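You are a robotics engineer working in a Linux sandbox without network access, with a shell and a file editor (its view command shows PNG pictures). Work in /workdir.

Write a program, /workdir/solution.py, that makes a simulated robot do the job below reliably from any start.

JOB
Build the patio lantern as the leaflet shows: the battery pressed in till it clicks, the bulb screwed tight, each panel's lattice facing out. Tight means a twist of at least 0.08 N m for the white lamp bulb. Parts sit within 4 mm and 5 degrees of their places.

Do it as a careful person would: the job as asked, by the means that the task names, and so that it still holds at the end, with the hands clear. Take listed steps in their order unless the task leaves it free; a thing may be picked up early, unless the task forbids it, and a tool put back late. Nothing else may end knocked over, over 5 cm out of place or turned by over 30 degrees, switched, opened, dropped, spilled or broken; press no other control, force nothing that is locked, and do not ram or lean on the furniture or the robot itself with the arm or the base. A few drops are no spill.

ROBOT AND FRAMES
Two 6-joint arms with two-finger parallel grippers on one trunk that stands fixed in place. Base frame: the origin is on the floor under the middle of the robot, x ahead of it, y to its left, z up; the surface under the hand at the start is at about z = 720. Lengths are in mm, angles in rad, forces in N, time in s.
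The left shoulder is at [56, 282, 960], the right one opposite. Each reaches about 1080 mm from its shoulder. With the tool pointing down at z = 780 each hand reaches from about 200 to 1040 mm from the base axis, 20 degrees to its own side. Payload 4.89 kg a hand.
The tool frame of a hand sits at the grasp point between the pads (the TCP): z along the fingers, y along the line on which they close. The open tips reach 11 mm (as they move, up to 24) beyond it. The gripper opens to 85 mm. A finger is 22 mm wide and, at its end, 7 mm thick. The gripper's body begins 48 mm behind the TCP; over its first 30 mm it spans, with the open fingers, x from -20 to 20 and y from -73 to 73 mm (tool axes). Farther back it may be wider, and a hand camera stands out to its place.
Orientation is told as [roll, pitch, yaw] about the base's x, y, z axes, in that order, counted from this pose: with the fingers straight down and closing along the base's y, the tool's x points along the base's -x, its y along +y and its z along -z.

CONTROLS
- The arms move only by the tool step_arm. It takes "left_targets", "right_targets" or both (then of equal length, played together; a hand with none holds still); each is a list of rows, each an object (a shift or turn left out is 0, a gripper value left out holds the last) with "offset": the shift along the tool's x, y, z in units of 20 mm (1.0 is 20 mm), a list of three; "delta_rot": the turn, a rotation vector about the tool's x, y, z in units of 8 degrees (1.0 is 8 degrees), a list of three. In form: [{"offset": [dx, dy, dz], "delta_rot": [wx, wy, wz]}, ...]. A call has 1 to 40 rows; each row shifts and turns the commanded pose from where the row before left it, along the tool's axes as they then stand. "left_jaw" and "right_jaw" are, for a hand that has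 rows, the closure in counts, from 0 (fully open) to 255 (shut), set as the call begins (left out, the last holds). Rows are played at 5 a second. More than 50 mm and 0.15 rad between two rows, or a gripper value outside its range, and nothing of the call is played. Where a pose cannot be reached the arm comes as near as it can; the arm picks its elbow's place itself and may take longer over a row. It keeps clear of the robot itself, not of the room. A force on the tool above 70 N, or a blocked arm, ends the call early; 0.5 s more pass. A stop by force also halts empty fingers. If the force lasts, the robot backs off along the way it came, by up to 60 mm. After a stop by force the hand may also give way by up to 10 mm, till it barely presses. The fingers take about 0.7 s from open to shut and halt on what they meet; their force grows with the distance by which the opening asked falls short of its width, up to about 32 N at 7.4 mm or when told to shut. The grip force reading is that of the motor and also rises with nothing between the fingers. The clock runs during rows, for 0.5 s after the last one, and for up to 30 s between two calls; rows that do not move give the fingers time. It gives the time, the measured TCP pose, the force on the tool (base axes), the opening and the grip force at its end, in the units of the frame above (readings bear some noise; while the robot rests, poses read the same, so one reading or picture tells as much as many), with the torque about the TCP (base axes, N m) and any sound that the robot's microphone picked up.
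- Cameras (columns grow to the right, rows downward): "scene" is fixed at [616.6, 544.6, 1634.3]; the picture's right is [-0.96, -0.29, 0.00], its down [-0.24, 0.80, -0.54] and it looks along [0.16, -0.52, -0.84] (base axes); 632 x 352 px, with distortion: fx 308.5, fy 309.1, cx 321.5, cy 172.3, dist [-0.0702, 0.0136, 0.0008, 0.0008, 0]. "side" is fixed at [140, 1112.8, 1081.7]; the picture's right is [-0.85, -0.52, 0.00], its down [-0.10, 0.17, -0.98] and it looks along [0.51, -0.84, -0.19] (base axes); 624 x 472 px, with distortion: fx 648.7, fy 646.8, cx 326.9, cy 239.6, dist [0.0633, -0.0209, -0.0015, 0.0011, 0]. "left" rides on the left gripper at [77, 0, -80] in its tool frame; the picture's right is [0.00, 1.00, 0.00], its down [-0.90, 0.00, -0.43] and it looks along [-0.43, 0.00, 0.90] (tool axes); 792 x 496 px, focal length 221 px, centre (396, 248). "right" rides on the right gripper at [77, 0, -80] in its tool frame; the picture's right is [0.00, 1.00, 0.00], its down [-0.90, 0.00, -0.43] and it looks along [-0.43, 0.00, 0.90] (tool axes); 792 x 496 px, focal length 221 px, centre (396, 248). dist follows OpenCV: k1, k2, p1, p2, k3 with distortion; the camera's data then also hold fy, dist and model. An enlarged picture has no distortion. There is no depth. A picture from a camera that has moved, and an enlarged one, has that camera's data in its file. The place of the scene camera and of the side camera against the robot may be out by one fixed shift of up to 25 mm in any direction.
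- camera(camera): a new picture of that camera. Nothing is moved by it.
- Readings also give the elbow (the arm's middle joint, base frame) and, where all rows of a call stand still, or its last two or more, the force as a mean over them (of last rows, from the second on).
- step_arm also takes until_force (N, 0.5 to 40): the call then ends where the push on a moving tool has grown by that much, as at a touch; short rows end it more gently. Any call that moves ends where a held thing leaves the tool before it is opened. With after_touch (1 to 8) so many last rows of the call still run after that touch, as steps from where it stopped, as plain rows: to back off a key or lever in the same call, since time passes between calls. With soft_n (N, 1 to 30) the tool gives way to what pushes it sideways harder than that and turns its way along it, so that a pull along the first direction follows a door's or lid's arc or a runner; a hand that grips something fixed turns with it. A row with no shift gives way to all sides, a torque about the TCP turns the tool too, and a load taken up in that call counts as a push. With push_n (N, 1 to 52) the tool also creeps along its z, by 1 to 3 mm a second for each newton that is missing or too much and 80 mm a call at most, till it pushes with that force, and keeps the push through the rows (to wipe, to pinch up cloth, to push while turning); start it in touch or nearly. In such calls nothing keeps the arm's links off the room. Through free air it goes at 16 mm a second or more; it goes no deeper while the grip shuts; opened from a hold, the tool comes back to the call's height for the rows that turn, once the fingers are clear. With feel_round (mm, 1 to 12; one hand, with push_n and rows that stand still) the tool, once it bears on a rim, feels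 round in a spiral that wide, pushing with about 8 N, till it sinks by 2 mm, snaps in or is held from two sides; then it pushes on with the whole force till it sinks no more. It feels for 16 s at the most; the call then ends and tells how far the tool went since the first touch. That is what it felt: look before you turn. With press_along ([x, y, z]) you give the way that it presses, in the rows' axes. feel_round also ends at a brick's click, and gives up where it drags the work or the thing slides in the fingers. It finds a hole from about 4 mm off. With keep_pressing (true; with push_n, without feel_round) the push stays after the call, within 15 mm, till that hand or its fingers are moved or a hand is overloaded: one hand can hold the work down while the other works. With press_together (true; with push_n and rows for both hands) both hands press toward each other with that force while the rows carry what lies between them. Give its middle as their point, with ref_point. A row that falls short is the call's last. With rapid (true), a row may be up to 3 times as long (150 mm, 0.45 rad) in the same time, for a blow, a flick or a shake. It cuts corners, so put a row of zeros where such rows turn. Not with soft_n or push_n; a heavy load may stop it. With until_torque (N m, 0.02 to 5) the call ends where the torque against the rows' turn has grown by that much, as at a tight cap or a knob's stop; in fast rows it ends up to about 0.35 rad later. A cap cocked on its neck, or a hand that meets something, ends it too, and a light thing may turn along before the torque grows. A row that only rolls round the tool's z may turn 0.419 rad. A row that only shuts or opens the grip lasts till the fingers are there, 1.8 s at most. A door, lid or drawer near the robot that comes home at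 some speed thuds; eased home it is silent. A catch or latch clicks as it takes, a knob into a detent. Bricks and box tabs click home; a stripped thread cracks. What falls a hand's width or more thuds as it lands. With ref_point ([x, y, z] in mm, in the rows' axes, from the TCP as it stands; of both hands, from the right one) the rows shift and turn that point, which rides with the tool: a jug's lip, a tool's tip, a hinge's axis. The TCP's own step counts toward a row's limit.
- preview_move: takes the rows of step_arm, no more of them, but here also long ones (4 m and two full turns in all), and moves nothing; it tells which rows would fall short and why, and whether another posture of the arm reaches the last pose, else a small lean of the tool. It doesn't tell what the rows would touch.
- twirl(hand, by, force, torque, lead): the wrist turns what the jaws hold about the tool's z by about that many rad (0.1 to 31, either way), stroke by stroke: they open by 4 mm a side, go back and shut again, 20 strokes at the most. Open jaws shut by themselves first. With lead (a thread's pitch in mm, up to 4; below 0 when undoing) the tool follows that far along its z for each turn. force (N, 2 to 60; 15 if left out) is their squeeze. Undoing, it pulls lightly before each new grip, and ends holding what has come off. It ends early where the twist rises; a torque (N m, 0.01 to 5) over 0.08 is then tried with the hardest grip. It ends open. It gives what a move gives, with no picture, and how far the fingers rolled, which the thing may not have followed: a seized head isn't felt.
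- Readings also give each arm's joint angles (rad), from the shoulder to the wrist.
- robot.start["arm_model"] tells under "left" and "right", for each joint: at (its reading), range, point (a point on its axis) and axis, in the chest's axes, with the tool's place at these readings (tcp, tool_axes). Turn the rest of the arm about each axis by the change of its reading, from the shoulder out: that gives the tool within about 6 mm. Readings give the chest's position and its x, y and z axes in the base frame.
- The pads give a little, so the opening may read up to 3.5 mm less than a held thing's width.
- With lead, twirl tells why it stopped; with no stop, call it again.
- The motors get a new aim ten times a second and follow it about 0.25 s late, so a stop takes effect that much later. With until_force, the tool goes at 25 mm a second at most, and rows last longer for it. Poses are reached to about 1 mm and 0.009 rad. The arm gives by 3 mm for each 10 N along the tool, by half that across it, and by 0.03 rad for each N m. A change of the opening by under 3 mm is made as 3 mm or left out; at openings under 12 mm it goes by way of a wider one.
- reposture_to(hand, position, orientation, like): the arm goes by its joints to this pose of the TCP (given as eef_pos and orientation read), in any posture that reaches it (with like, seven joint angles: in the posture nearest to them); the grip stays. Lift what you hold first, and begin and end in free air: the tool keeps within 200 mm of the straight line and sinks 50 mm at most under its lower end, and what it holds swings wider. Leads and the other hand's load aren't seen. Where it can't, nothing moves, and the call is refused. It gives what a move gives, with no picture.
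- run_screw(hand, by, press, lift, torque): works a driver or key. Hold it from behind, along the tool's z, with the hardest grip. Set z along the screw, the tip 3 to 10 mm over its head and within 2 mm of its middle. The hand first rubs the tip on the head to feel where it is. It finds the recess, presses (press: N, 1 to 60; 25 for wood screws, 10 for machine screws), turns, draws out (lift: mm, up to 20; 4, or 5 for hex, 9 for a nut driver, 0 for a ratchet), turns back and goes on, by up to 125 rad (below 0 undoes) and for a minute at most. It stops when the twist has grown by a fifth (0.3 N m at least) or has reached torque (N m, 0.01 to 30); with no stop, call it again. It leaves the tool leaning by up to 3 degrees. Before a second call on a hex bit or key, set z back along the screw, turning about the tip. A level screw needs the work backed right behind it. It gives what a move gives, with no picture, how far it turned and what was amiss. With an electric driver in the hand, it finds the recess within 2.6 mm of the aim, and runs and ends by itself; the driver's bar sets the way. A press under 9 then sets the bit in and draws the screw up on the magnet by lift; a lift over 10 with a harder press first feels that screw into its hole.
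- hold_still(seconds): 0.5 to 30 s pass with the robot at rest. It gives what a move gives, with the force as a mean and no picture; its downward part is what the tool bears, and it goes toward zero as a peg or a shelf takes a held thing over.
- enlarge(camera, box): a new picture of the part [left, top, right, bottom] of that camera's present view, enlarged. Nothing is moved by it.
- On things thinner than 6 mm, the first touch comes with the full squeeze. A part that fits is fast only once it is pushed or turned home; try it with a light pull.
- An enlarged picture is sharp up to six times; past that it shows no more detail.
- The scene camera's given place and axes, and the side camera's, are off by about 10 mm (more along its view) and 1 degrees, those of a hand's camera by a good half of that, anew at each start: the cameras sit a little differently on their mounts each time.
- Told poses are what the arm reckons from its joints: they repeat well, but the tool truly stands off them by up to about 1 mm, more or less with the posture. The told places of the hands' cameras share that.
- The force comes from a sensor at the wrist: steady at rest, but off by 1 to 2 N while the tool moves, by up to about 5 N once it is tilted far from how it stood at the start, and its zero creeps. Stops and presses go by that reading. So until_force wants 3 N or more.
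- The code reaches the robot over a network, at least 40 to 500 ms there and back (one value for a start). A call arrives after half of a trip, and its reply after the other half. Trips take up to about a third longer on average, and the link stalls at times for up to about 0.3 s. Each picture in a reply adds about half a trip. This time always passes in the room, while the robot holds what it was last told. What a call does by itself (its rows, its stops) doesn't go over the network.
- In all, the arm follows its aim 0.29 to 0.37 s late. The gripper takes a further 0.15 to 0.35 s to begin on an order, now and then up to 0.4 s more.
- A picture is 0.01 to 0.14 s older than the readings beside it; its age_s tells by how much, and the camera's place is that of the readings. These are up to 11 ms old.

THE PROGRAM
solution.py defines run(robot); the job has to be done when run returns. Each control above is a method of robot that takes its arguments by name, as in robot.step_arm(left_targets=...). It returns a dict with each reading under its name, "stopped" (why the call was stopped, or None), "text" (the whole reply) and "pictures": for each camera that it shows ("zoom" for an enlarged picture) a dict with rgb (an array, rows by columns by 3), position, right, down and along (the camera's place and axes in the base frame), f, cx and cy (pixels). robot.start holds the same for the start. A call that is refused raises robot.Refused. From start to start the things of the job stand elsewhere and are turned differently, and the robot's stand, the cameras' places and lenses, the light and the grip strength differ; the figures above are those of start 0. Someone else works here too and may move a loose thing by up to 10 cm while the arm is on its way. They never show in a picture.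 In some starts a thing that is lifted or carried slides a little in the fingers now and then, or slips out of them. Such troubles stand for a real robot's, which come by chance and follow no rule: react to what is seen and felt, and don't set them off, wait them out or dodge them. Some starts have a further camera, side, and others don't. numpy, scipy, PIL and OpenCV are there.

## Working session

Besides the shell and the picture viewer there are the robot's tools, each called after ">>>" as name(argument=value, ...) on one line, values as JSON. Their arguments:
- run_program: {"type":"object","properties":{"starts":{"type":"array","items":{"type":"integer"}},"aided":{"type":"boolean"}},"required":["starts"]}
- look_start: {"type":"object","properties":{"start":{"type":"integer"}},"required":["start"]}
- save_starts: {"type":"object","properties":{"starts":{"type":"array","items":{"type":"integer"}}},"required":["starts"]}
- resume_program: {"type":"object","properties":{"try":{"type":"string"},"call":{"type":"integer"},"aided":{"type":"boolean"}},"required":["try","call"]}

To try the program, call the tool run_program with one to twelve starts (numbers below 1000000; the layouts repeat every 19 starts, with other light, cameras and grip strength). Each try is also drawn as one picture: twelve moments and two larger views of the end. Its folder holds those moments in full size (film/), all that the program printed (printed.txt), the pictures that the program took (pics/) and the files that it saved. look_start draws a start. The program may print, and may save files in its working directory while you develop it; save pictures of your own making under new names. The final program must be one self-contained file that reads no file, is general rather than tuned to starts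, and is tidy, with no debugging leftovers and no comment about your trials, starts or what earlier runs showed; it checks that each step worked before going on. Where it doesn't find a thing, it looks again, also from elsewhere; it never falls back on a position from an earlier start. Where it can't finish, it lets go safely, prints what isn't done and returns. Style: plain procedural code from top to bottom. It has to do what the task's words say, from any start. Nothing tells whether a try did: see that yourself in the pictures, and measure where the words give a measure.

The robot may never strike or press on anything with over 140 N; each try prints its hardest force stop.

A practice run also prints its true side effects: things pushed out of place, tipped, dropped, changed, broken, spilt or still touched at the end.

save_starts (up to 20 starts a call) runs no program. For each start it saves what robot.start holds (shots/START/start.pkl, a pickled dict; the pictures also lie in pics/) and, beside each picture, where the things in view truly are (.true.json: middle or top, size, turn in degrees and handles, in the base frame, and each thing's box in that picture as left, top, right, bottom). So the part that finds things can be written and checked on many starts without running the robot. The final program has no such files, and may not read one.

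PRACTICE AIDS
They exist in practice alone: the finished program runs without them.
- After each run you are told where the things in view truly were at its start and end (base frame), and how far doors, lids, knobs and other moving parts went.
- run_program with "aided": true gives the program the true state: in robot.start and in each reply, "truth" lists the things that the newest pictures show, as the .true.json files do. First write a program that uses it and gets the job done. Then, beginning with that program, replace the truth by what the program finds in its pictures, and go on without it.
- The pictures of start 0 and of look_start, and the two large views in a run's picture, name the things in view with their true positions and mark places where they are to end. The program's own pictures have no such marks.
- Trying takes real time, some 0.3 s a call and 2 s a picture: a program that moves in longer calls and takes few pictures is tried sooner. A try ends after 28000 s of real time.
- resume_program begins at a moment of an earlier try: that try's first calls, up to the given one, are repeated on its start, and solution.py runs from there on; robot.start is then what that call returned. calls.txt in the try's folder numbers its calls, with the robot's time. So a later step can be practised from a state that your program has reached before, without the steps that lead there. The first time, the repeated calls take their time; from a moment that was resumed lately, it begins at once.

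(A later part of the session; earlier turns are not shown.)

```bash
cd /workdir && sed -n 1,400p src/p4_steps.py
```

```text
# ---------------------------------------------------------------- taking and leaving things

def make_grip(pose, width, cost, spare=24, back=UP):
    """A way to hold a thing, in its own frame.

    The open hand comes from the direction 'back' to the pose 'entry', shuts, goes to the pose 'shut', and then
    has the thing at 'pose'. The three differ only where the hand has to tip the thing up.
    """
    return SimpleNamespace(pose=pose, entry=pose, shut=pose, back=back, width=width, cost=cost, opening=min(width + spare, 84))


def by_the_tips(at, yaw, lean, width):
    """The tool pose whose finger tips, shut on that width, reach down to a point."""
    return pointing(np.add(at, (0, 0, 11 * abs(np.sin(np.radians(lean))))), yaw, lean) @ frame((0, 0, -tip_reach(width)))


def top_grips(kind):
    """Ways to take an upright thing from above."""
    if kind == 'base':
        return [make_grip(by_the_tips((0, 12, 30.5), yaw, lean, 40), 40, abs(lean), 18)
                for yaw in range(0, 360, 15) for lean in (0, 8, 16, 24)]
    height, width, yaws, leans = {
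        'battery': (44, 22, (0, 180), (0, 10, -10)),
        'bulb': (59, 36, range(0, 360, 30), (0,)),
        'post': (146, 20, QUARTERS, steps(40, 10)),
        'panel': (134, 4.3, (0, 180), steps(40, 8)),
        'roof': (58, 24, QUARTERS, steps(20, 10))}[kind]
    return [make_grip(pointing((0, 0, height), yaw, lean), width, abs(lean)) for yaw in yaws for lean in leans]


def side_grips(thing, leans, turns):
    """Ways to take a lying thing from above; without a turn, a positive lean points the fingers toward its foot."""
    axes, half = thing.pose[:3, :3], np.array(SOLIDS[thing.kind][0][1])
    axis = axes[:, 2] if abs(axes[2, 2]) < 0.95 else axes[:, 1]
    deepest = min(15, half @ abs(nearest_axis(thing, UP) @ axes) - 2.5)
    places = (0, 28, -28, 55, -55, 70, -70) if thing.kind == 'post' else (0,)
    grips = []
    for turn, lean, along, sink in grid(turns, leans, places, (deepest, 3)):
        yaw = np.degrees(np.arctan2(axis[1], axis[0])) + 180 + turn
        across = frame(z=yaw)[:3, 1]
        closing = across if thing.kind == 'bulb' else nearest_axis(thing, across)
        width = 2 * half[np.argmax(abs(closing @ axes))]
        if width < 76:
            slope = np.degrees(np.arcsin(axis[2])) * np.cos(np.radians(turn))
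            spot = squared(frame(middle_of(thing) + along * axis, y=slope, z=yaw), across, closing)
            cost = abs(lean - leans[0]) + 40 * (width > 65) + 0.01 * along ** 2 + 2 * (deepest - sink)
            grips.append(make_grip(inv(thing.pose) @ spot @ by_the_tips(-sink * UP, 0, lean, width), width, cost, back=axes[2]))
    return grips


def askew_grips(cell, thing, grips):
    """These grips come at askew, so that the closing jaws swing a lying thing round where there is room for that."""
    others, rim, askew = besides(cell, thing), placed(thing.pose, outline(thing.kind)) + 3 * UP, []
    for grip in grips:
        tips = (thing.pose @ grip.pose @ frame((0, 0, tip_reach(grip.width))))[:3, 3]
        for swing in (25, -25, 45, -45):
            turn = frame(tips, z=swing) @ frame(-tips)
            if grip.width < 30 and gaps(placed(turn, rim), others).min() > 1:
                askew.append(make_grip(grip.pose, grip.width, grip.cost + 30 + abs(swing), 22 + abs(swing) // 2, grip.back))
                askew[-1].entry = askew[-1].shut = inv(thing.pose) @ turn @ thing.pose @ grip.pose
    return askew


def face_grips(panel):
    """Ways to take a fallen panel by its faces, at an edge of its upper half that stands free."""
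    half, grips = np.array(SOLIDS['panel'][0][1]), []
    for slant, aside, yaw in grid(steps(90, 22.5), (0, 30, -30), (0, 180)):
        sideways, _, back = frame(y=slant)[:3, :3].T
        to_edge = min((half[k] - aside * sideways[k] * np.sign(back[k])) / max(abs(back[k]), 1e-6) for k in (0, 2))
        pose = frame(centre_of('panel') + aside * sideways + to_edge * back, y=slant) @ pointing((0, 0, 4), yaw)
        length = ((pose[:3, 3] - outline('panel')) @ back).max()
        for skew, spare in ((0, 24), (0, 10), (15, 24), (28, 24)):
            grip = make_grip(pose, 4.3, 0.1 * abs(slant) + 0.1 * abs(aside) + 0.5 * skew + 0.5 * (24 - spare), spare, back)
            grip.entry = pose @ frame((0, 0, 14), x=skew * np.sign((panel.pose @ pose)[2, 1])) @ frame((0, 0, -14))
            grip.shut = shifted(grip.entry, pose[:3, 3] - grip.entry[:3, 3] - length * (back + grip.entry[:3, 2]))
            if (panel.pose[2, :3] @ back > -0.1) and (not skew or abs(panel.pose[2, 1]) > 0.7):
                grips.append(grip)
    return grips


def approach(thing, grip, by):
    """The open hand's pose so far short of a grip."""
    return thing.pose @ shifted(grip.entry, by * grip.back)


def lifted(thing, tool, by):
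    """The tool's pose when it has drawn a thing up; one that leans in its slot is set straight on the way."""
    if upright(thing):
        foot = thing.pose @ frame((0, 0, 9))
        tool = squared(foot, foot[:3, 2], UP) @ inv(foot) @ tool
    return raised(tool, by)


def strain(hand, tools):
    """A cost that grows with a stretched arm, a far rolled wrist and a reach across to the other side."""
    joints = joints_for(hand, tools)
    across = np.maximum(-SIDE[hand] * tools[:, 1, 3], 0)
    return 60 * np.maximum(0.55 - joints[:, 2], 0) + 1.5 * joints[:, 5] ** 2 + 0.08 * across


def access(cell, hand, thing, grips):
    """The room that the open hand has at each of these grips, on the way there and on lifting."""
    least = np.zeros(len(grips))
    for opening in {grip.opening for grip in grips}:
        some = [i for i, grip in enumerate(grips) if grip.opening == opening]
        tools = np.array([[approach(thing, grips[i], by) for by in (0, 25, 50)]
                          + [lifted(thing, thing.pose @ grips[i].shut, 50)] for i in some]).reshape(-1, 4, 4)
        gap = np.where(reachable(hand, tools), room(cell, hand, tools, opening, (thing,), other_arm=False), -100)
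        own = (gaps(placed(tools[::4], HAND_BALLS[:, :3]), [thing]) - HAND_BALLS[:, 3]).min(1)
        least[some] = np.where(own > 0, gap.reshape(-1, 4).min(1), -100)
    return least


def landings(cell, hand, thing, grip, goal):
    """The cost of each of a goal's poses for a thing held like this; infinite where it cannot be done."""
    tools = goal.poses @ grip.pose
    gap = room(cell, hand, tools, grip.opening, (thing, goal.on), other_arm=False)
    fine, easy = [(gap > least) & reachable(hand, tools, spare) & reachable(hand, raised(tools, goal.hover + 5), spare)
                  for least, spare in ((4, 0), (8, 0.05))]
    return np.where(fine, goal.costs + strain(hand, raised(tools, goal.hover)) + 40 * ~easy, np.inf)


def plan_move(cell, thing, grips, goal):
    """The hand and grip with which a thing is best taken to a goal, or None."""
    picks, choices = [], []
    for hand in SIDE:
        for grip, gap in zip(grips, access(cell, hand, thing, grips)):
            if gap > 4:
                above = lifted(thing, thing.pose @ grip.shut, 50)
                cost = grip.cost + strain(hand, above[None])[0] + max(20 - gap, 0) + 4 * (hand != cell.hand)
                picks.append((cost, hand, grip, above))
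    for cost, hand, grip, above in sorted(picks, key=lambda pick: pick[0]):
        if len(choices) < 60 and len(goal.poses):
            costs = cost + landings(cell, hand, thing, grip, goal)
            choices += [(costs[i], hand, grip, above, goal.poses[i]) for i in np.argsort(costs)[:3] if costs[i] < np.inf]
    for _, hand, grip, above, target in sorted(choices, key=lambda choice: choice[0])[:30]:
        end = raised(target @ grip.pose, goal.hover)
        if (route(cell, hand, cell.aim[hand], approach(thing, grip, 50), grip.opening, other_arm=False)
                and route(cell, hand, above, end, grip.width, load_of(thing.kind, grip.pose), (thing,), other_arm=False)):
            return hand, grip
    return None


def reach_for(cell, hand, thing, grip):
    """Brings the open hand up to a thing, looking till the thing is seen to lie right in front of it."""
    take_hand(cell, hand)
    travel(cell, hand, approach(thing, grip, 50), grip.opening)
    if thing.kind == 'panel' and thing.on is None and abs(thing.pose[2, :3] @ grip.back) < 0.8:
        return  # from the side, a panel shows too little of itself
    for _ in range(3):
        expected = thing.pose
        look_at(cell, hand, thing)
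        go(cell, hand, approach(thing, grip, 35))
        if apart(expected, thing.pose)[0] < 2:
            return
    raise Setback(f'the {thing.kind} does not keep still')


def close_on(cell, hand, thing, grip):
    set_jaws(cell, hand, 0)
    for _ in range(3):
        if apart(tool_pose(cell, hand), thing.pose @ grip.shut)[0] > 10:
            glide(cell, hand, thing.pose @ grip.shut, 4, rest=2)
    if abs(opening_of(cell, hand) - grip.width + 0.5) > 2.5:
        thing.on = 'lost'
        raise Setback(f'the fingers missed the {thing.kind}')
    thing.on, thing.width = hand, opening_of(cell, hand)
    thing.grip = grip.pose @ inv(thing.pose @ grip.shut) @ tool_pose(cell, hand)
    take_reading(cell, cell.reading)


def take_hold(cell, hand, thing, grip):
    reach_for(cell, hand, thing, grip)
    glide(cell, hand, approach(thing, grip, 0), 5, until_force=8)
    if apart(tool_pose(cell, hand), approach(thing, grip, 0))[0] > 3:
        glide(cell, hand, approach(thing, grip, 50), 8)
        thing.on = 'lost'
        raise Setback(f'the fingers met something on the way to the {thing.kind}')
    close_on(cell, hand, thing, grip)


def pick_up(cell, hand, thing, grip):
    take_hold(cell, hand, thing, grip)
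    go(cell, hand, lifted(thing, cell.aim[hand], 50), 10)


def carry(cell, hand, thing, goal):
    """Takes a held thing to just above the best of a goal's poses and returns that one's index."""
    grip = make_grip(thing.grip, opening_of(cell, hand), 0)
    costs, load = landings(cell, hand, thing, grip, goal), load_of(thing.kind, thing.grip)
    for i in np.argsort(costs)[:8]:
        end = raised(goal.poses[i] @ thing.grip, goal.hover)
        if np.isfinite(costs[i]) and route(cell, hand, cell.aim[hand], end, grip.width, load, other_arm=False):
            travel(cell, hand, end)
            return i
    raise Setback(f'there is no clear way for the {thing.kind}')


def let_go(cell, hand, on=None):
    """Opens the hand and draws it up clear of what it held."""
    thing = held_by(cell, hand)
    if thing:
        thing.on = on
    set_jaws(cell, hand, min(opening_of(cell, hand) + 22, 85))
    go(cell, hand, raised(tool_pose(cell, hand), 45), 12)


def free_spots(cell, thing, radius):
    """Places on the table with room for a thing of that radius, and what speaks against each."""
    spots = grid(np.arange(460, 900, 30.0), steps(540, 30.0), [TABLE + 5])
    gap = gaps(spots, [other for other in cell.things if other is not thing] + cell.reserved) - radius
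    edge = inside_table(cell, spots) - radius
    costs = 0.25 * np.maximum(100 - gap, 0) + 0.15 * np.maximum(120 - edge, 0) + 0.02 * norm(spots - thing.pose[:3, 3], axis=1)
    costs += 0.05 * np.maximum(norm(spots[:, :2], axis=1) - 700, 0)
    order = [i for i in np.argsort(costs) if gap[i] > 25 and edge[i] > 15][:120]
    return spots[order] - (0, 0, 5), costs[order]


def footprint(thing):
    return {'roof': 75, 'post': 80, 'panel': 88}.get(thing.kind, 38)


def table_goal(cell, thing, attitude, radius):
    """The free places on the table for a thing in that attitude, turned any way."""
    spots, costs = free_spots(cell, thing, radius)
    turns = np.array([frame(z=yaw) @ attitude for yaw in range(0, 360, 30)])
    poses = shifted(np.tile(turns, (len(spots), 1, 1)), np.repeat(spots, len(turns), 0))
    rims = placed(poses, outline(thing.kind))
    gap = gaps(rims, [other for other in cell.things if other is not thing] + cell.reserved).min(1, initial=1000)
    costs = np.repeat(costs, len(turns)) + np.maximum(45 - gap, 0) + np.maximum(15 - inside_table(cell, rims).min(1), 0)
    return SimpleNamespace(poses=poses[gap > 14], costs=costs[gap > 14], hover=25, on=None)


def set_down(cell, hand, thing, goal):
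    target = goal.poses[carry(cell, hand, thing, goal)]
    look_at_load(cell, hand, thing)
    go(cell, hand, raised(target, 8) @ thing.grip, 6)
    if glide(cell, hand, raised(target, -15) @ thing.grip, 1.5, until_force=4):
        raise Setback(f'the {thing.kind} did not meet the table')
    rested = shifted(target, (*(thing.pose[:2, 3] - target[:2, 3]), 0))
    let_go(cell, hand)
    relocate(cell, thing, rested)
    look_at(cell, hand, thing)


def transfer(cell, thing, grips, goal):
    """Moves a thing to a place on the table or in its holder, and tells whether there was a way to do it."""
    plan = plan_move(cell, thing, grips, goal)
    if plan:
        pick_up(cell, plan[0], thing, plan[1])
        (stow if goal.on else set_down)(cell, plan[0], thing, goal)
    return bool(plan)


def stand_up(cell, thing):
    """Stands a lying thing on its foot, first laying it down elsewhere if that can't be done from where it is."""
    for _ in range(3):
        grips = side_grips(thing, (30, 22), (0,))
        if thing.pose[2, 2] > -0.95 and transfer(cell, thing, grips, table_goal(cell, thing, frame(), 35)):
            return
        attitude = attitude_of(thing) if abs(thing.pose[2, 2]) < 0.7 else RESTING[thing.kind][0][0]
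        goal = table_goal(cell, thing, attitude, footprint(thing))
        handy = side_grips(SimpleNamespace(kind=thing.kind, pose=attitude), (30,), (0,))[0]
        tools = goal.poses @ handy.pose
        fine = [reachable(hand, tools, 0.2) & (room(cell, hand, tools, handy.opening, (thing,), other_arm=False) > 15) for hand in SIDE]
        goal.costs = np.where(np.any(fine, 0), goal.costs, np.inf)
        grips = side_grips(thing, (0, 12, -12, 24, -24, 36, -36, -48), QUARTERS)
        if not (transfer(cell, thing, grips, goal) or transfer(cell, thing, askew_grips(cell, thing, grips), goal)):
            break
    raise Setback(f'the {thing.kind} could not be stood up')


def holder_goal(cell, thing):
    holder = the(cell, thing.kind + ' holder')
    slots = [slot @ frame(z=turn) for slot in SLOTS[thing.kind] for turn in (0, 180)]
    return seat_goal(thing.kind, holder, free_seats(cell, thing, holder, slots))


def stow(cell, hand, thing, goal):
    """Stands a held post or panel in its holder."""
    seat = insert(cell, hand, thing, goal)
    let_go(cell, hand, goal.on)
    thing.pose = goal.on.pose @ seat


def slides_to_edge(cell, panel):
    """The poses in which a panel juts out farthest when slid straight onto, or over, the top that it rests on."""
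    others, middle, rim = besides(cell, panel), middle_of(panel), placed(panel.pose, outline('panel'))
    tops = heights(cell, rim, others)
    level = max(tops[tops < rim[:, 2] + 5], default=TABLE)
    laid = shifted(attitude_of(panel), middle * (1, 1, 0) + level * UP)
    footing, found = middle + circle(18, 0, count=12)[:, :3], []
    for bearing in range(0, 360, 15) if level < TABLE + 40 else ():
        ways = np.arange(0, 520, 4.0)[:, None] * frame(z=bearing)[:3, 0]
        clear = np.minimum.accumulate(gaps(placed(laid, outline('panel')) + ways[:, None] + 6 * UP, others).min(1) > 2)
        under = heights(cell, (footing + ways[:, None]).reshape(-1, 3), others).reshape(len(ways), -1)
        borne = (abs(under - level) < 2).all(1)
        brinks = np.flatnonzero(np.diff(borne))[:2 - borne[0]]
        found += [ways[i] for i in brinks + ~borne[brinks] if i > 2 and clear[i]]
    return [shifted(laid, way) for way in sorted(found, key=norm)]


def slides_into_open(cell, panel):
    """The poses on the open table to which a panel can be slid straight: with a free way on to the front, and without."""
    others, middle, rim = besides(cell, panel), middle_of(panel), placed(panel.pose, outline('panel'))
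    reaches, found = np.arange(12, 520, 4.0)[:, None], []
    for bearing in range(0, 360, 15):
        ways = reaches * frame(z=bearing)[:3, 0]
        clear = np.minimum.accumulate(gaps(rim + ways[:, None] + 6 * UP, others).min(1) > 2)
        for way in ways[clear][7::5]:
            pose = shifted(attitude_of(panel), (middle + way) * (1, 1, 0) + TABLE * UP)
            points = placed(pose, outline('panel'))
            gap = min(gaps(points, others).min(), inside_table(cell, points).min() + 20)
            blocked = gaps(points - reaches[::5, None] * (1, 0, 0), others).min() < 10
            if gap > 20:
                found.append((0.4 * norm(way) + 0.2 * pose[0, 3] - min(gap, 70), blocked, pose))
    found.sort(key=lambda entry: entry[0])
    return [[pose for _, blocked, pose in found if blocked == which][:40] for which in (False, True)]


def plan_slide(cell, panel, end):
    """The hand, and its first and last pose, for sliding a panel to a pose under the finger tips; or None."""
    start, way = middle_of(panel), placed(end, centre_of('panel')[None])[0] - middle_of(panel)
    choices = []
    for hand in SIDE:
        for yaw, lean in grid(range(0, 360, 30), (0, 14, -14, 28, -28)):
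            first = by_the_tips(start + 2 * UP, yaw, lean, 56)
            last = shifted(first, way * (1, 1, 0))
            tools = np.vstack([raised(line(first, last, 20), 8 + max(way[2], 0)), raised(np.array([first, last]), 70)])
            gap = room(cell, hand, tools, 56, (panel,), other_arm=False).min() if reachable(hand, tools).all() else 0
            if gap > 5:
                crooked = abs(lean) + 40 * abs(first[:3, 1] @ panel.pose[:3, 1]) + 5 * abs(first[:3, 1] @ way) / norm(way)
                choices.append((strain(hand, tools).max() + max(25 - gap, 0) + crooked, hand, first, last))
    return min(choices, key=lambda choice: choice[0])[1:] if choices else None


def slide(cell, panel, hand, first, last, end):
    """Slides a lying panel along under the tips of the spread fingers."""
    take_hand(cell, hand)
    travel(cell, hand, raised(first, 60), 56)
    look_at(cell, hand, panel)
    go(cell, hand, raised(first, 15), 10)
    panel.on = 'lost'
    if glide(cell, hand, raised(first, -8), 2, until_force=4) or abs(tool_pose(cell, hand)[2, 3] - first[2, 3]) > 7:
        raise Setback('the fingers did not land on the panel')
    play(cell, hand, [STILL] * 3, push_n=7)
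    glide(cell, hand, shifted(cell.aim[hand], last[:3, 3] - first[:3, 3]), 6 if apart(panel.pose, end)[1] < 3 else 3, push_n=7)
    panel.pose = end
    go(cell, hand, raised(cell.aim[hand], 70), 12)
    panel.on = None
    look_at(cell, hand, panel, 30, 21)


def fit_to_stow(cell, panel, pose):
    """That pose of a panel, or the upended one, from which it could be taken to its holder; or None."""
    noted, found = panel.pose, None
    for candidate in (pose, upended('panel', pose)):
        panel.pose = candidate
        if found is None and plan_move(cell, panel, face_grips(panel), holder_goal(cell, panel)):
            found = candidate
    panel.pose = noted
    return found


def slide_on(cell, panel):
    """Slides a lying panel to where it can be taken, else into the open, else up onto what it leans on; or fails to."""
    brinks, (free, hemmed_in) = slides_to_edge(cell, panel), slides_into_open(cell, panel)
    uphill = [end for end in brinks if apart(panel.pose, end)[1] > 3]
    for end in chain((end for end in brinks if fit_to_stow(cell, panel, end) is not None), free, uphill, hemmed_in):
        plan = plan_slide(cell, panel, end)
        if plan:
            slide(cell, panel, *plan, end)
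            return True
    return False


def recover_panel(cell, panel):
    """Gets a fallen panel back into its holder, sliding it till an edge juts out that can be taken by its faces."""
    for _ in range(5):
        pose = fit_to_stow(cell, panel, panel.pose)
        if pose is not None:
            panel.pose = pose
            transfer(cell, panel, face_grips(panel), holder_goal(cell, panel))
            return
        if abs(panel.pose[2, 1]) < 0.75 or not slide_on(cell, panel):
            break
    raise Setback('the panel cannot be got hold of')


# ---------------------------------------------------------------- the base

def workable(cell, site, spare):
    """Whether the hands get at every seat of a base that stands at this pose."""
    for kind in ('panel', 'post', 'roof', 'bulb', 'battery'):
        grips = np.array([grip.pose for grip in top_grips(kind) if grip.cost <= 20])
        seats = site @ np.array(SEATS[kind])[:, None] @ np.array([frame(z=turn) for turn in TURNS[kind]])
        tools = seats[:, :, None] @ grips
        sources = riders(cell, the(cell, kind + ' holder')) if kind in SLOTS else []
        fine = np.zeros((len(seats), max(len(sources), 1)), bool)
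```

```bash
cd /workdir && sed -n 401,790p src/p4_steps.py
```

```text
        for hand in SIDE:
            ends = [reachable(hand, raised(tools, rise).reshape(-1, 4, 4), spare) for rise in (0, DEPTH[kind] + 27)]
            places = (ends[0] & ends[1]).reshape(tools.shape[:3]).any(1)
            picks = np.array([reachable(hand, lifted(thing, thing.pose @ grips, 50), 0.02) for thing in sources]
                             or [np.ones(len(grips), bool)])
            fine |= (places[:, None] & picks).any(-1)
        if not fine.all():
            return False
    return True


def fixtures(cell):
    return [thing for thing in cell.things if thing.kind in ('post holder', 'panel holder', 'leaflet')]


def well_placed(cell, site, spare, gap):
    """Whether a base at this pose stands on the table, with that much room round it and every seat in reach."""
    rim = placed(site, outline('base'))
    return gaps(rim, fixtures(cell)).min() > gap and workable(cell, site, spare) and inside_table(cell, rim).min() > gap - 28


def choose_site(cell, base):
    """The nearest good pose to which the base can be slid."""
    fixed, rim = fixtures(cell), outline('base')
    ranked = []
    for dx in np.arange(-300, 61, 15.0):
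        for dy in np.arange(-180, 181, 15.0):
            for turn in (0, 12, -12, 24, -24):
                site = shifted(base.pose @ frame(z=turn), (dx, dy, 0))
                crowding = gaps(placed(site, rim), [the(cell, 'roof')]).min() < 25
                ranked.append((np.hypot(dx, dy) + 2 * abs(turn) + 60 * crowding, site))
    for _, site in sorted(ranked, key=lambda entry: entry[0]):
        if not all(well_placed(cell, site @ frame(z=turn), 0.14, 42) for turn in (0, 6, -6)):
            continue
        if gaps(placed(line(base.pose, site, 15), rim), fixed).min() > min(8, gaps(placed(base.pose, rim), fixed).min() - 2):
            return site
    raise Setback('there is no place for the base from which the lantern can be built')


def drag_base(cell, base, site):
    """Slides the base over the table by its lamp holder."""
    way = line(base.pose, site, 15)
    choices = []
    for hand in SIDE:
        for grip in top_grips('base'):
            tools = np.vstack([way @ grip.pose, raised(way[[0, -1]] @ grip.pose, 50)])
            if reachable(hand, tools).all() and np.ptp(joints_for(hand, tools)[:, 5]) < 3:
                gap = min(room(cell, hand, tools[:1], grip.opening, (base,), other_arm=False)[0],
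                          room(cell, hand, tools, grip.opening, (base, *riders(cell, base)), other_arm=False).min())
                pull = abs(tools[0, :3, 1] @ (site - base.pose)[:3, 3]) / max(apart(site, base.pose)[0], 1)
                if gap > 8:
                    choices.append((grip.cost + strain(hand, tools).max() + max(25 - gap, 0) - 15 * pull, hand, grip))
    if not choices:
        raise Setback('the base cannot be taken hold of')
    _, hand, grip = min(choices, key=lambda choice: choice[0])
    reach_for(cell, hand, base, grip)
    go(cell, hand, raised(base.pose @ grip.pose, 8), 8)
    glide(cell, hand, raised(base.pose @ grip.pose, -8), 2, until_force=5)
    if abs(tool_pose(cell, hand)[2, 3] - (base.pose @ grip.pose)[2, 3] + 3) > 4:
        raise Setback('the fingers met something on the way to the base')
    go(cell, hand, base.pose @ grip.pose, 4)
    close_on(cell, hand, base, grip)
    glide(cell, hand, raised(site @ base.grip, 1), 10)
    let_go(cell, hand)
    relocate(cell, base, frame((*base.pose[:2, 3], TABLE), z=heading(base.pose)))
    look_at(cell, hand, base, 18, 24)


def place_base(cell):
    """Brings the base to where the lantern can be built, after clearing its way."""
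    base = the(cell, 'base')
    site = choose_site(cell, base)
    way = line(base.pose, site, 30)
    cell.reserved = [SimpleNamespace(kind='base', pose=pose) for pose in way]
    for kind in ('roof', 'battery', 'bulb'):
        thing = the(cell, kind)
        if thing.on is None and gaps(placed(thing.pose, outline(kind)), cell.reserved[1:]).min() < min(
                35, gaps(placed(thing.pose, outline(kind)), [base]).min() - 2):
            if not upright(thing):
                stand_up(cell, thing)
            elif not transfer(cell, thing, top_grips(kind), table_goal(cell, thing, attitude_of(thing), footprint(thing))):
                raise Setback(f'the {kind} cannot be moved out of the way')
    cell.reserved = []
    for _ in range(5):
        drag_base(cell, base, line(base.pose, site, 10)[:12][-1])
        if well_placed(cell, base.pose, 0.06, 28):
            return
        site = choose_site(cell, base)
    raise Setback('the base did not come along all the way')


# ---------------------------------------------------------------- fitting the parts

def seat_goal(kind, host, seats):
    poses = np.array([host.pose @ seat @ frame(z=turn) for seat in seats for turn in TURNS[kind]])
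    return SimpleNamespace(poses=poses, costs=np.zeros(len(poses)), hover=depth_in(host, kind) + 22, on=host)


def depth_in(host, kind):
    """How far above its seat a part first meets what it goes into."""
    return DEPTH[kind] if host.kind == 'base' else 2 * centre_of(host.kind)[2] - SLOTS[kind][0][2, 3]


def between_posts(cell, pose):
    """A panel's pose brought into line with the tops of its two posts."""
    first, second = [top_of(post) for post in posts_beside(cell, pose)]
    (x, y, _), (dx, dy, _) = (first + second) / 2, second - first
    return frame((x, y, pose[2, 3]), z=np.degrees(np.arctan2(dy, dx)))


def line_up(cell, hand, thing, host, seat):
    """Holds a part square and close over its seat, going by the pictures."""
    for attempt in range(6):
        views = look_at_load(cell, hand, thing, host)
        wanted = raised(host.pose @ seat, depth_in(host, thing.kind) + 7)
        if (thing.kind, host.kind) == ('panel', 'base'):
            check_lantern(cell, views)
            look_at_grooves(cell, views, thing)
            wanted = between_posts(cell, wanted)
        distance, angle = apart(thing.pose, wanted)
        if not steer(cell, hand, thing, wanted, 5, rest=1, until_force=5):
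            go(cell, hand, raised(tool_pose(cell, hand), 15), 5)
        elif distance < 1.4 + 0.15 * attempt and angle < 0.8 + 0.05 * attempt:
            return
    raise Setback(f'the {thing.kind} could not be lined up')


def standing_proud(thing, host, seat):
    """How far a part still has to go down."""
    return thing.pose[2, 3] - (host.pose @ seat)[2, 3]


def lower_in(cell, hand, thing, host, seat):
    """Lowers a part into its seat, feeling round if it catches on the rim, and tells whether it went in."""
    entry, short = depth_in(host, thing.kind), {'battery': 8, 'bulb': 7.5}.get(thing.kind, 1.5)
    glide(cell, hand, raised(cell.aim[hand], -min(18, entry + 7)), 2, until_force=4)
    for may_feel in (thing.kind != 'panel', False):
        if short < standing_proud(thing, host, seat) < entry - 3:
            glide(cell, hand, raised(cell.aim[hand], -3 - standing_proud(thing, host, seat)), 5, until_force=8)
        if not may_feel or standing_proud(thing, host, seat) < max(short + 1, 4):
            break
        play(cell, hand, [STILL] * 2, push_n=8, feel_round=4)
    if standing_proud(thing, host, seat) > short:
        look_at_load(cell, hand, thing, host)
    return standing_proud(thing, host, seat) < (entry / 2 if thing.kind == 'panel' else short + 1)


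def run_down_grooves(cell, hand, panel, base, seat):
    """Lowers a panel between its posts, seeing on the way that it does not force them apart; tells whether it went in."""
    glide(cell, hand, raised(cell.aim[hand], -18), 2, until_force=4)
    if standing_proud(panel, base, seat) > DEPTH['panel'] - 3:
        return False
    for proud in (70, -3):
        steer(cell, hand, panel, raised(base.pose @ seat, proud), 5, until_force=8)
        if standing_proud(panel, base, seat) > 1.5:
            parts_amiss(cell, look_at_load(cell, hand, panel, base))
            first, second = [top_of(post) for post in posts_beside(cell, panel.pose)]
            if norm(second - first) > 119.5 or standing_proud(panel, base, seat) > proud + 20:
                return False
    return True


def insert(cell, hand, thing, goal):
    """Takes a held part to the best of a goal's seats and lowers it in; returns that seat."""
    host = goal.on
    if thing.kind == 'bulb':
        goal.costs = 30 * abs(joints_for(hand, goal.poses @ thing.grip)[:, 5] - 1.2 * SIDE[hand])
    seat = inv(host.pose) @ goal.poses[carry(cell, hand, thing, goal)]
    post_watcher(cell, host, goal.hover)
    lower = run_down_grooves if (thing.kind, host.kind) == ('panel', 'base') else lower_in
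    for _ in range(3):
        line_up(cell, hand, thing, host, seat)
        if lower(cell, hand, thing, host, seat):
            return seat
        go(cell, hand, raised(tool_pose(cell, hand), depth_in(host, thing.kind) + 10 - standing_proud(thing, host, seat)), 3)
    raise Setback(f'the {thing.kind} does not go in')


def press_battery(cell, hand):
    for force in (22, 32, 42):
        play(cell, hand, [STILL] * 4, push_n=force)
        if cell.clicked:
            return
    raise Setback('the battery did not click')


def screw_bulb(cell, hand):
    play(cell, hand, [{'delta_rot': [0, 0, 1.5]}] * 10, push_n=6, until_torque=0.15)
    held_by(cell, hand).on = None
    for _ in range(3):
        reply = take_reading(cell, cell.robot.twirl(hand=hand, by=25, lead=1.75, torque=0.15))
        rebase(cell, hand)
        if 'rose to the torque' in reply['text']:
            return
    raise Setback('the bulb did not come tight')


def confirm(cell, hand, thing, seat):
    """Sees that a part which was let go sits in its seat, and that it has upset no other."""
    base, fits = the(cell, 'base'), []
    thing.pose = base.pose @ seat
    views = look_with_both(cell, hand, [thing, base])
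    for rises in (steps(1, 1), np.arange(4, 16)):
        thing.pose = base.pose @ seat
        shifts = np.outer(rises, UP)
        merit = fit_with_host(cell, views, thing, base, thing.pose, (0.8, 0.8, 2, 0.4, 0.4, 1), [frame()], shifts)[0]
        fits.append((merit, thing.pose, base.pose))
    merit, thing.pose, base_pose = max(fits, key=lambda fit: fit[0])
    relocate(cell, base, base_pose)
    if merit < FAIR or not take_as_fitted(cell, thing):
        thing.on = 'lost'
        raise Setback(f'the {thing.kind} does not sit right')
    if thing.kind != 'roof':
        check_lantern(cell, views)


def take_as_fitted(cell, thing):
    """Notes a part as fitted if it sits fast in one of its seats, and tells whether it does."""
    base = the(cell, 'base')
    for seat in free_seats(cell, thing, base, SEATS[thing.kind]) if thing.fast else []:
        for turn in range(0, 360, 3) if thing.kind == 'bulb' else TURNS[thing.kind]:
            pose = base.pose @ seat @ frame(z=turn)
            distance, angle = apart(thing.pose, pose)
            if distance < 4 and abs(thing.pose[2, 3] - pose[2, 3]) < 3 and angle < 4:
                thing.on, thing.pose = base, pose
                return True
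    return False


def seat_under(cell, thing):
    """The free seat, turned as the part is, at which a post or panel stands with its foot; or None."""
    base = the(cell, 'base')
    seats = [seat @ frame(z=turn) for seat in free_seats(cell, thing, base, SEATS[thing.kind]) for turn in TURNS[thing.kind]]
    near = [seat for seat in seats if thing.kind in SLOTS and apart(base.pose @ seat, thing.pose)[0] < 14]
    return min(near, key=lambda seat: apart(base.pose @ seat, thing.pose)[1], default=None)


def straighten(cell, post, seat):
    """Sets a post straight in its socket and pushes it home, without drawing it off the panels beside it."""
    base = the(cell, 'base')
    goal = SimpleNamespace(poses=np.array([base.pose @ seat]), costs=np.zeros(1), hover=50, on=base)
    plan = plan_move(cell, post, top_grips('post'), goal)
    if not plan:
        raise Setback('no hand can get at the post')
    take_hold(cell, plan[0], post, plan[1])
    for proud in (standing_proud(post, base, seat) + 1, -3):
        steer(cell, plan[0], post, raised(base.pose @ seat, proud), 2, until_force=10)
    let_go(cell, plan[0])
    post_watcher(cell, base, 0)
    confirm(cell, plan[0], post, seat)


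def install(cell, kind):
    """Takes the next part of a kind from wherever it is and fits it, the far seats first."""
    base = the(cell, 'base')
    thing = min((thing for thing in all_of(cell, kind) if thing.on is not base), key=lambda thing: (
        thing.on != cell.hand, seat_under(cell, thing) is None, thing.tries // 4, thing.on not in (None, 'lost'),
        -abs(thing.pose[1, 3])))
    thing.tries += 1
    if thing.on == 'lost':
        put_away(cell)
        find(cell, [thing])
        if take_as_fitted(cell, thing):
            return
    if kind == 'post' and thing.on is None and seat_under(cell, thing) is not None and undone(cell).count('panel') < 4:
        straighten(cell, thing, seat_under(cell, thing))
        return
    seats = [max(free_seats(cell, thing, base, SEATS[kind]), key=lambda seat: (base.pose @ seat)[0, 3])]
    if thing.on != cell.hand or not can_land(cell, thing, seat_goal(kind, base, seats)):
        put_away(cell)
        plan = upright(thing) and plan_move(cell, thing, top_grips(kind), seat_goal(kind, base, seats))
        if not plan and kind != 'roof':
            (recover_panel if kind == 'panel' else stand_up)(cell, thing)
            plan = plan_move(cell, thing, top_grips(kind), seat_goal(kind, base, seats))
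        if not plan:
            raise Setback(f'no hand can take the {kind} to its seat')
        pick_up(cell, plan[0], thing, plan[1])
    hand = cell.hand
    seat = insert(cell, hand, thing, seat_goal(kind, base, seats))
    if kind == 'battery':
        press_battery(cell, hand)
    elif kind == 'bulb':
        screw_bulb(cell, hand)
    thing.fast = True
    let_go(cell, hand)
    confirm(cell, hand, thing, seat)


def can_land(cell, thing, goal):
    """Whether a held part is held from above so that it can go straight to a goal."""
    grip = make_grip(thing.grip, thing.width, 0)
    return thing.grip[2, 2] < -0.8 and np.isfinite(landings(cell, cell.hand, thing, grip, goal)).any()


# ---------------------------------------------------------------- the job

def put_away(cell):
    """Empties the working hand: a post or panel goes back into its holder if it can, anything else onto the table."""
    hand, thing = cell.hand, held_by(cell, cell.hand)
    if thing is None:
        return
    attitudes = (frame(), attitude_of(thing))[thing.kind == 'panel':]
    goals = [holder_goal(cell, thing)] if thing.kind in SLOTS and cell.setbacks < 6 else []
    goals += [table_goal(cell, thing, attitude, footprint(thing)) for attitude in attitudes]
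    for goal in goals:
        if len(goal.poses) and np.isfinite(landings(cell, hand, thing, make_grip(thing.grip, thing.width, 0), goal)).any():
            (stow if goal.on else set_down)(cell, hand, thing, goal)
            return
    raise Setback(f'there is no place to put the {thing.kind} down')


def unload(cell):
    """Lowers whatever is still held till it bears on something, and lets go."""
    hand = cell.hand
    if held_by(cell, hand):
        glide(cell, hand, raised(cell.aim[hand], TABLE - cell.aim[hand][2, 3]), 5, until_force=4)
        let_go(cell, hand)


def get_clear(cell):
    """Draws the working hand up out of whatever it was at."""
    hand, thing = cell.hand, held_by(cell, cell.hand)
    rebase(cell, hand)
    if thing is None and cell.shut[hand]:
        set_jaws(cell, hand, min(opening_of(cell, hand) + 20, 85))
    load = load_of(thing.kind, thing.grip) if thing else None
    if room(cell, hand, cell.aim[hand][None], opening_of(cell, hand), load=load, other_arm=False)[0] < 40:
        follow(cell, hand, thinned(ascent(hand, cell.aim[hand], cell.aim[hand][2, 3] + 30)), rest=1)


def forget(cell):
    """Has everything that rests on the table looked for afresh."""
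    for thing in cell.things:
        if thing.on is None:
            thing.on = 'lost'


def undone(cell):
    """The parts that are not yet fitted, in the leaflet's order."""
    return [thing.kind for kind in SEATS for thing in all_of(cell, kind) if thing.on is not the(cell, 'base')]


def set_up(robot):
    """All that the program knows: the hands' state, the cameras' mounts, the table and the things, not yet found."""
    cell = SimpleNamespace(
        robot=robot, reading=robot.start, setbacks=0, clicked=False,
        hand='left', watcher=None, aim={}, shut={hand: False for hand in SIDE},
        calibrated=set(), mount_error={hand: np.eye(4) for hand in SIDE},
        table=np.array([[0, 0, -1000.0]]), wood={}, things=[], reserved=[])
    for hand in SIDE:
        rebase(cell, hand)
    for kind in ('base', 'leaflet', 'panel holder', 'post holder', 'roof', 'battery', 'bulb'):
        add_thing(cell, kind, frame(), 'lost')
    for kind, slots in SLOTS.items():
        for slot in slots:
            add_thing(cell, kind, slot @ LEAN[kind], the(cell, kind + ' holder'))
    return cell


def run(robot):
    cell = set_up(robot)
    for _ in range(70):
        if not undone(cell) or cell.setbacks == 12:
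            break
        try:
            if cell.setbacks:
                get_clear(cell)
            if cell.setbacks in (3, 6, 9):
                forget(cell)
            survey(cell)
            if 'bulb' in undone(cell) and not well_placed(cell, the(cell, 'base').pose, 0.06, 28):
                put_away(cell)
                place_base(cell)
            install(cell, undone(cell)[0])
            cell.setbacks = 0
        except (Setback, robot.Refused) as trouble:
            print(f'Setback: {trouble}.')
            cell.setbacks += 1
    for step in (get_clear, survey, put_away, unload, lambda cell: park(cell, 'left'), lambda cell: park(cell, 'right')):
        try:
            step(cell)
        except (Setback, robot.Refused) as trouble:
            print(f'Setback: {trouble}.')
    print(f'Not fitted: {", ".join(undone(cell))}.' if undone(cell) else 'The lantern is built.')
```

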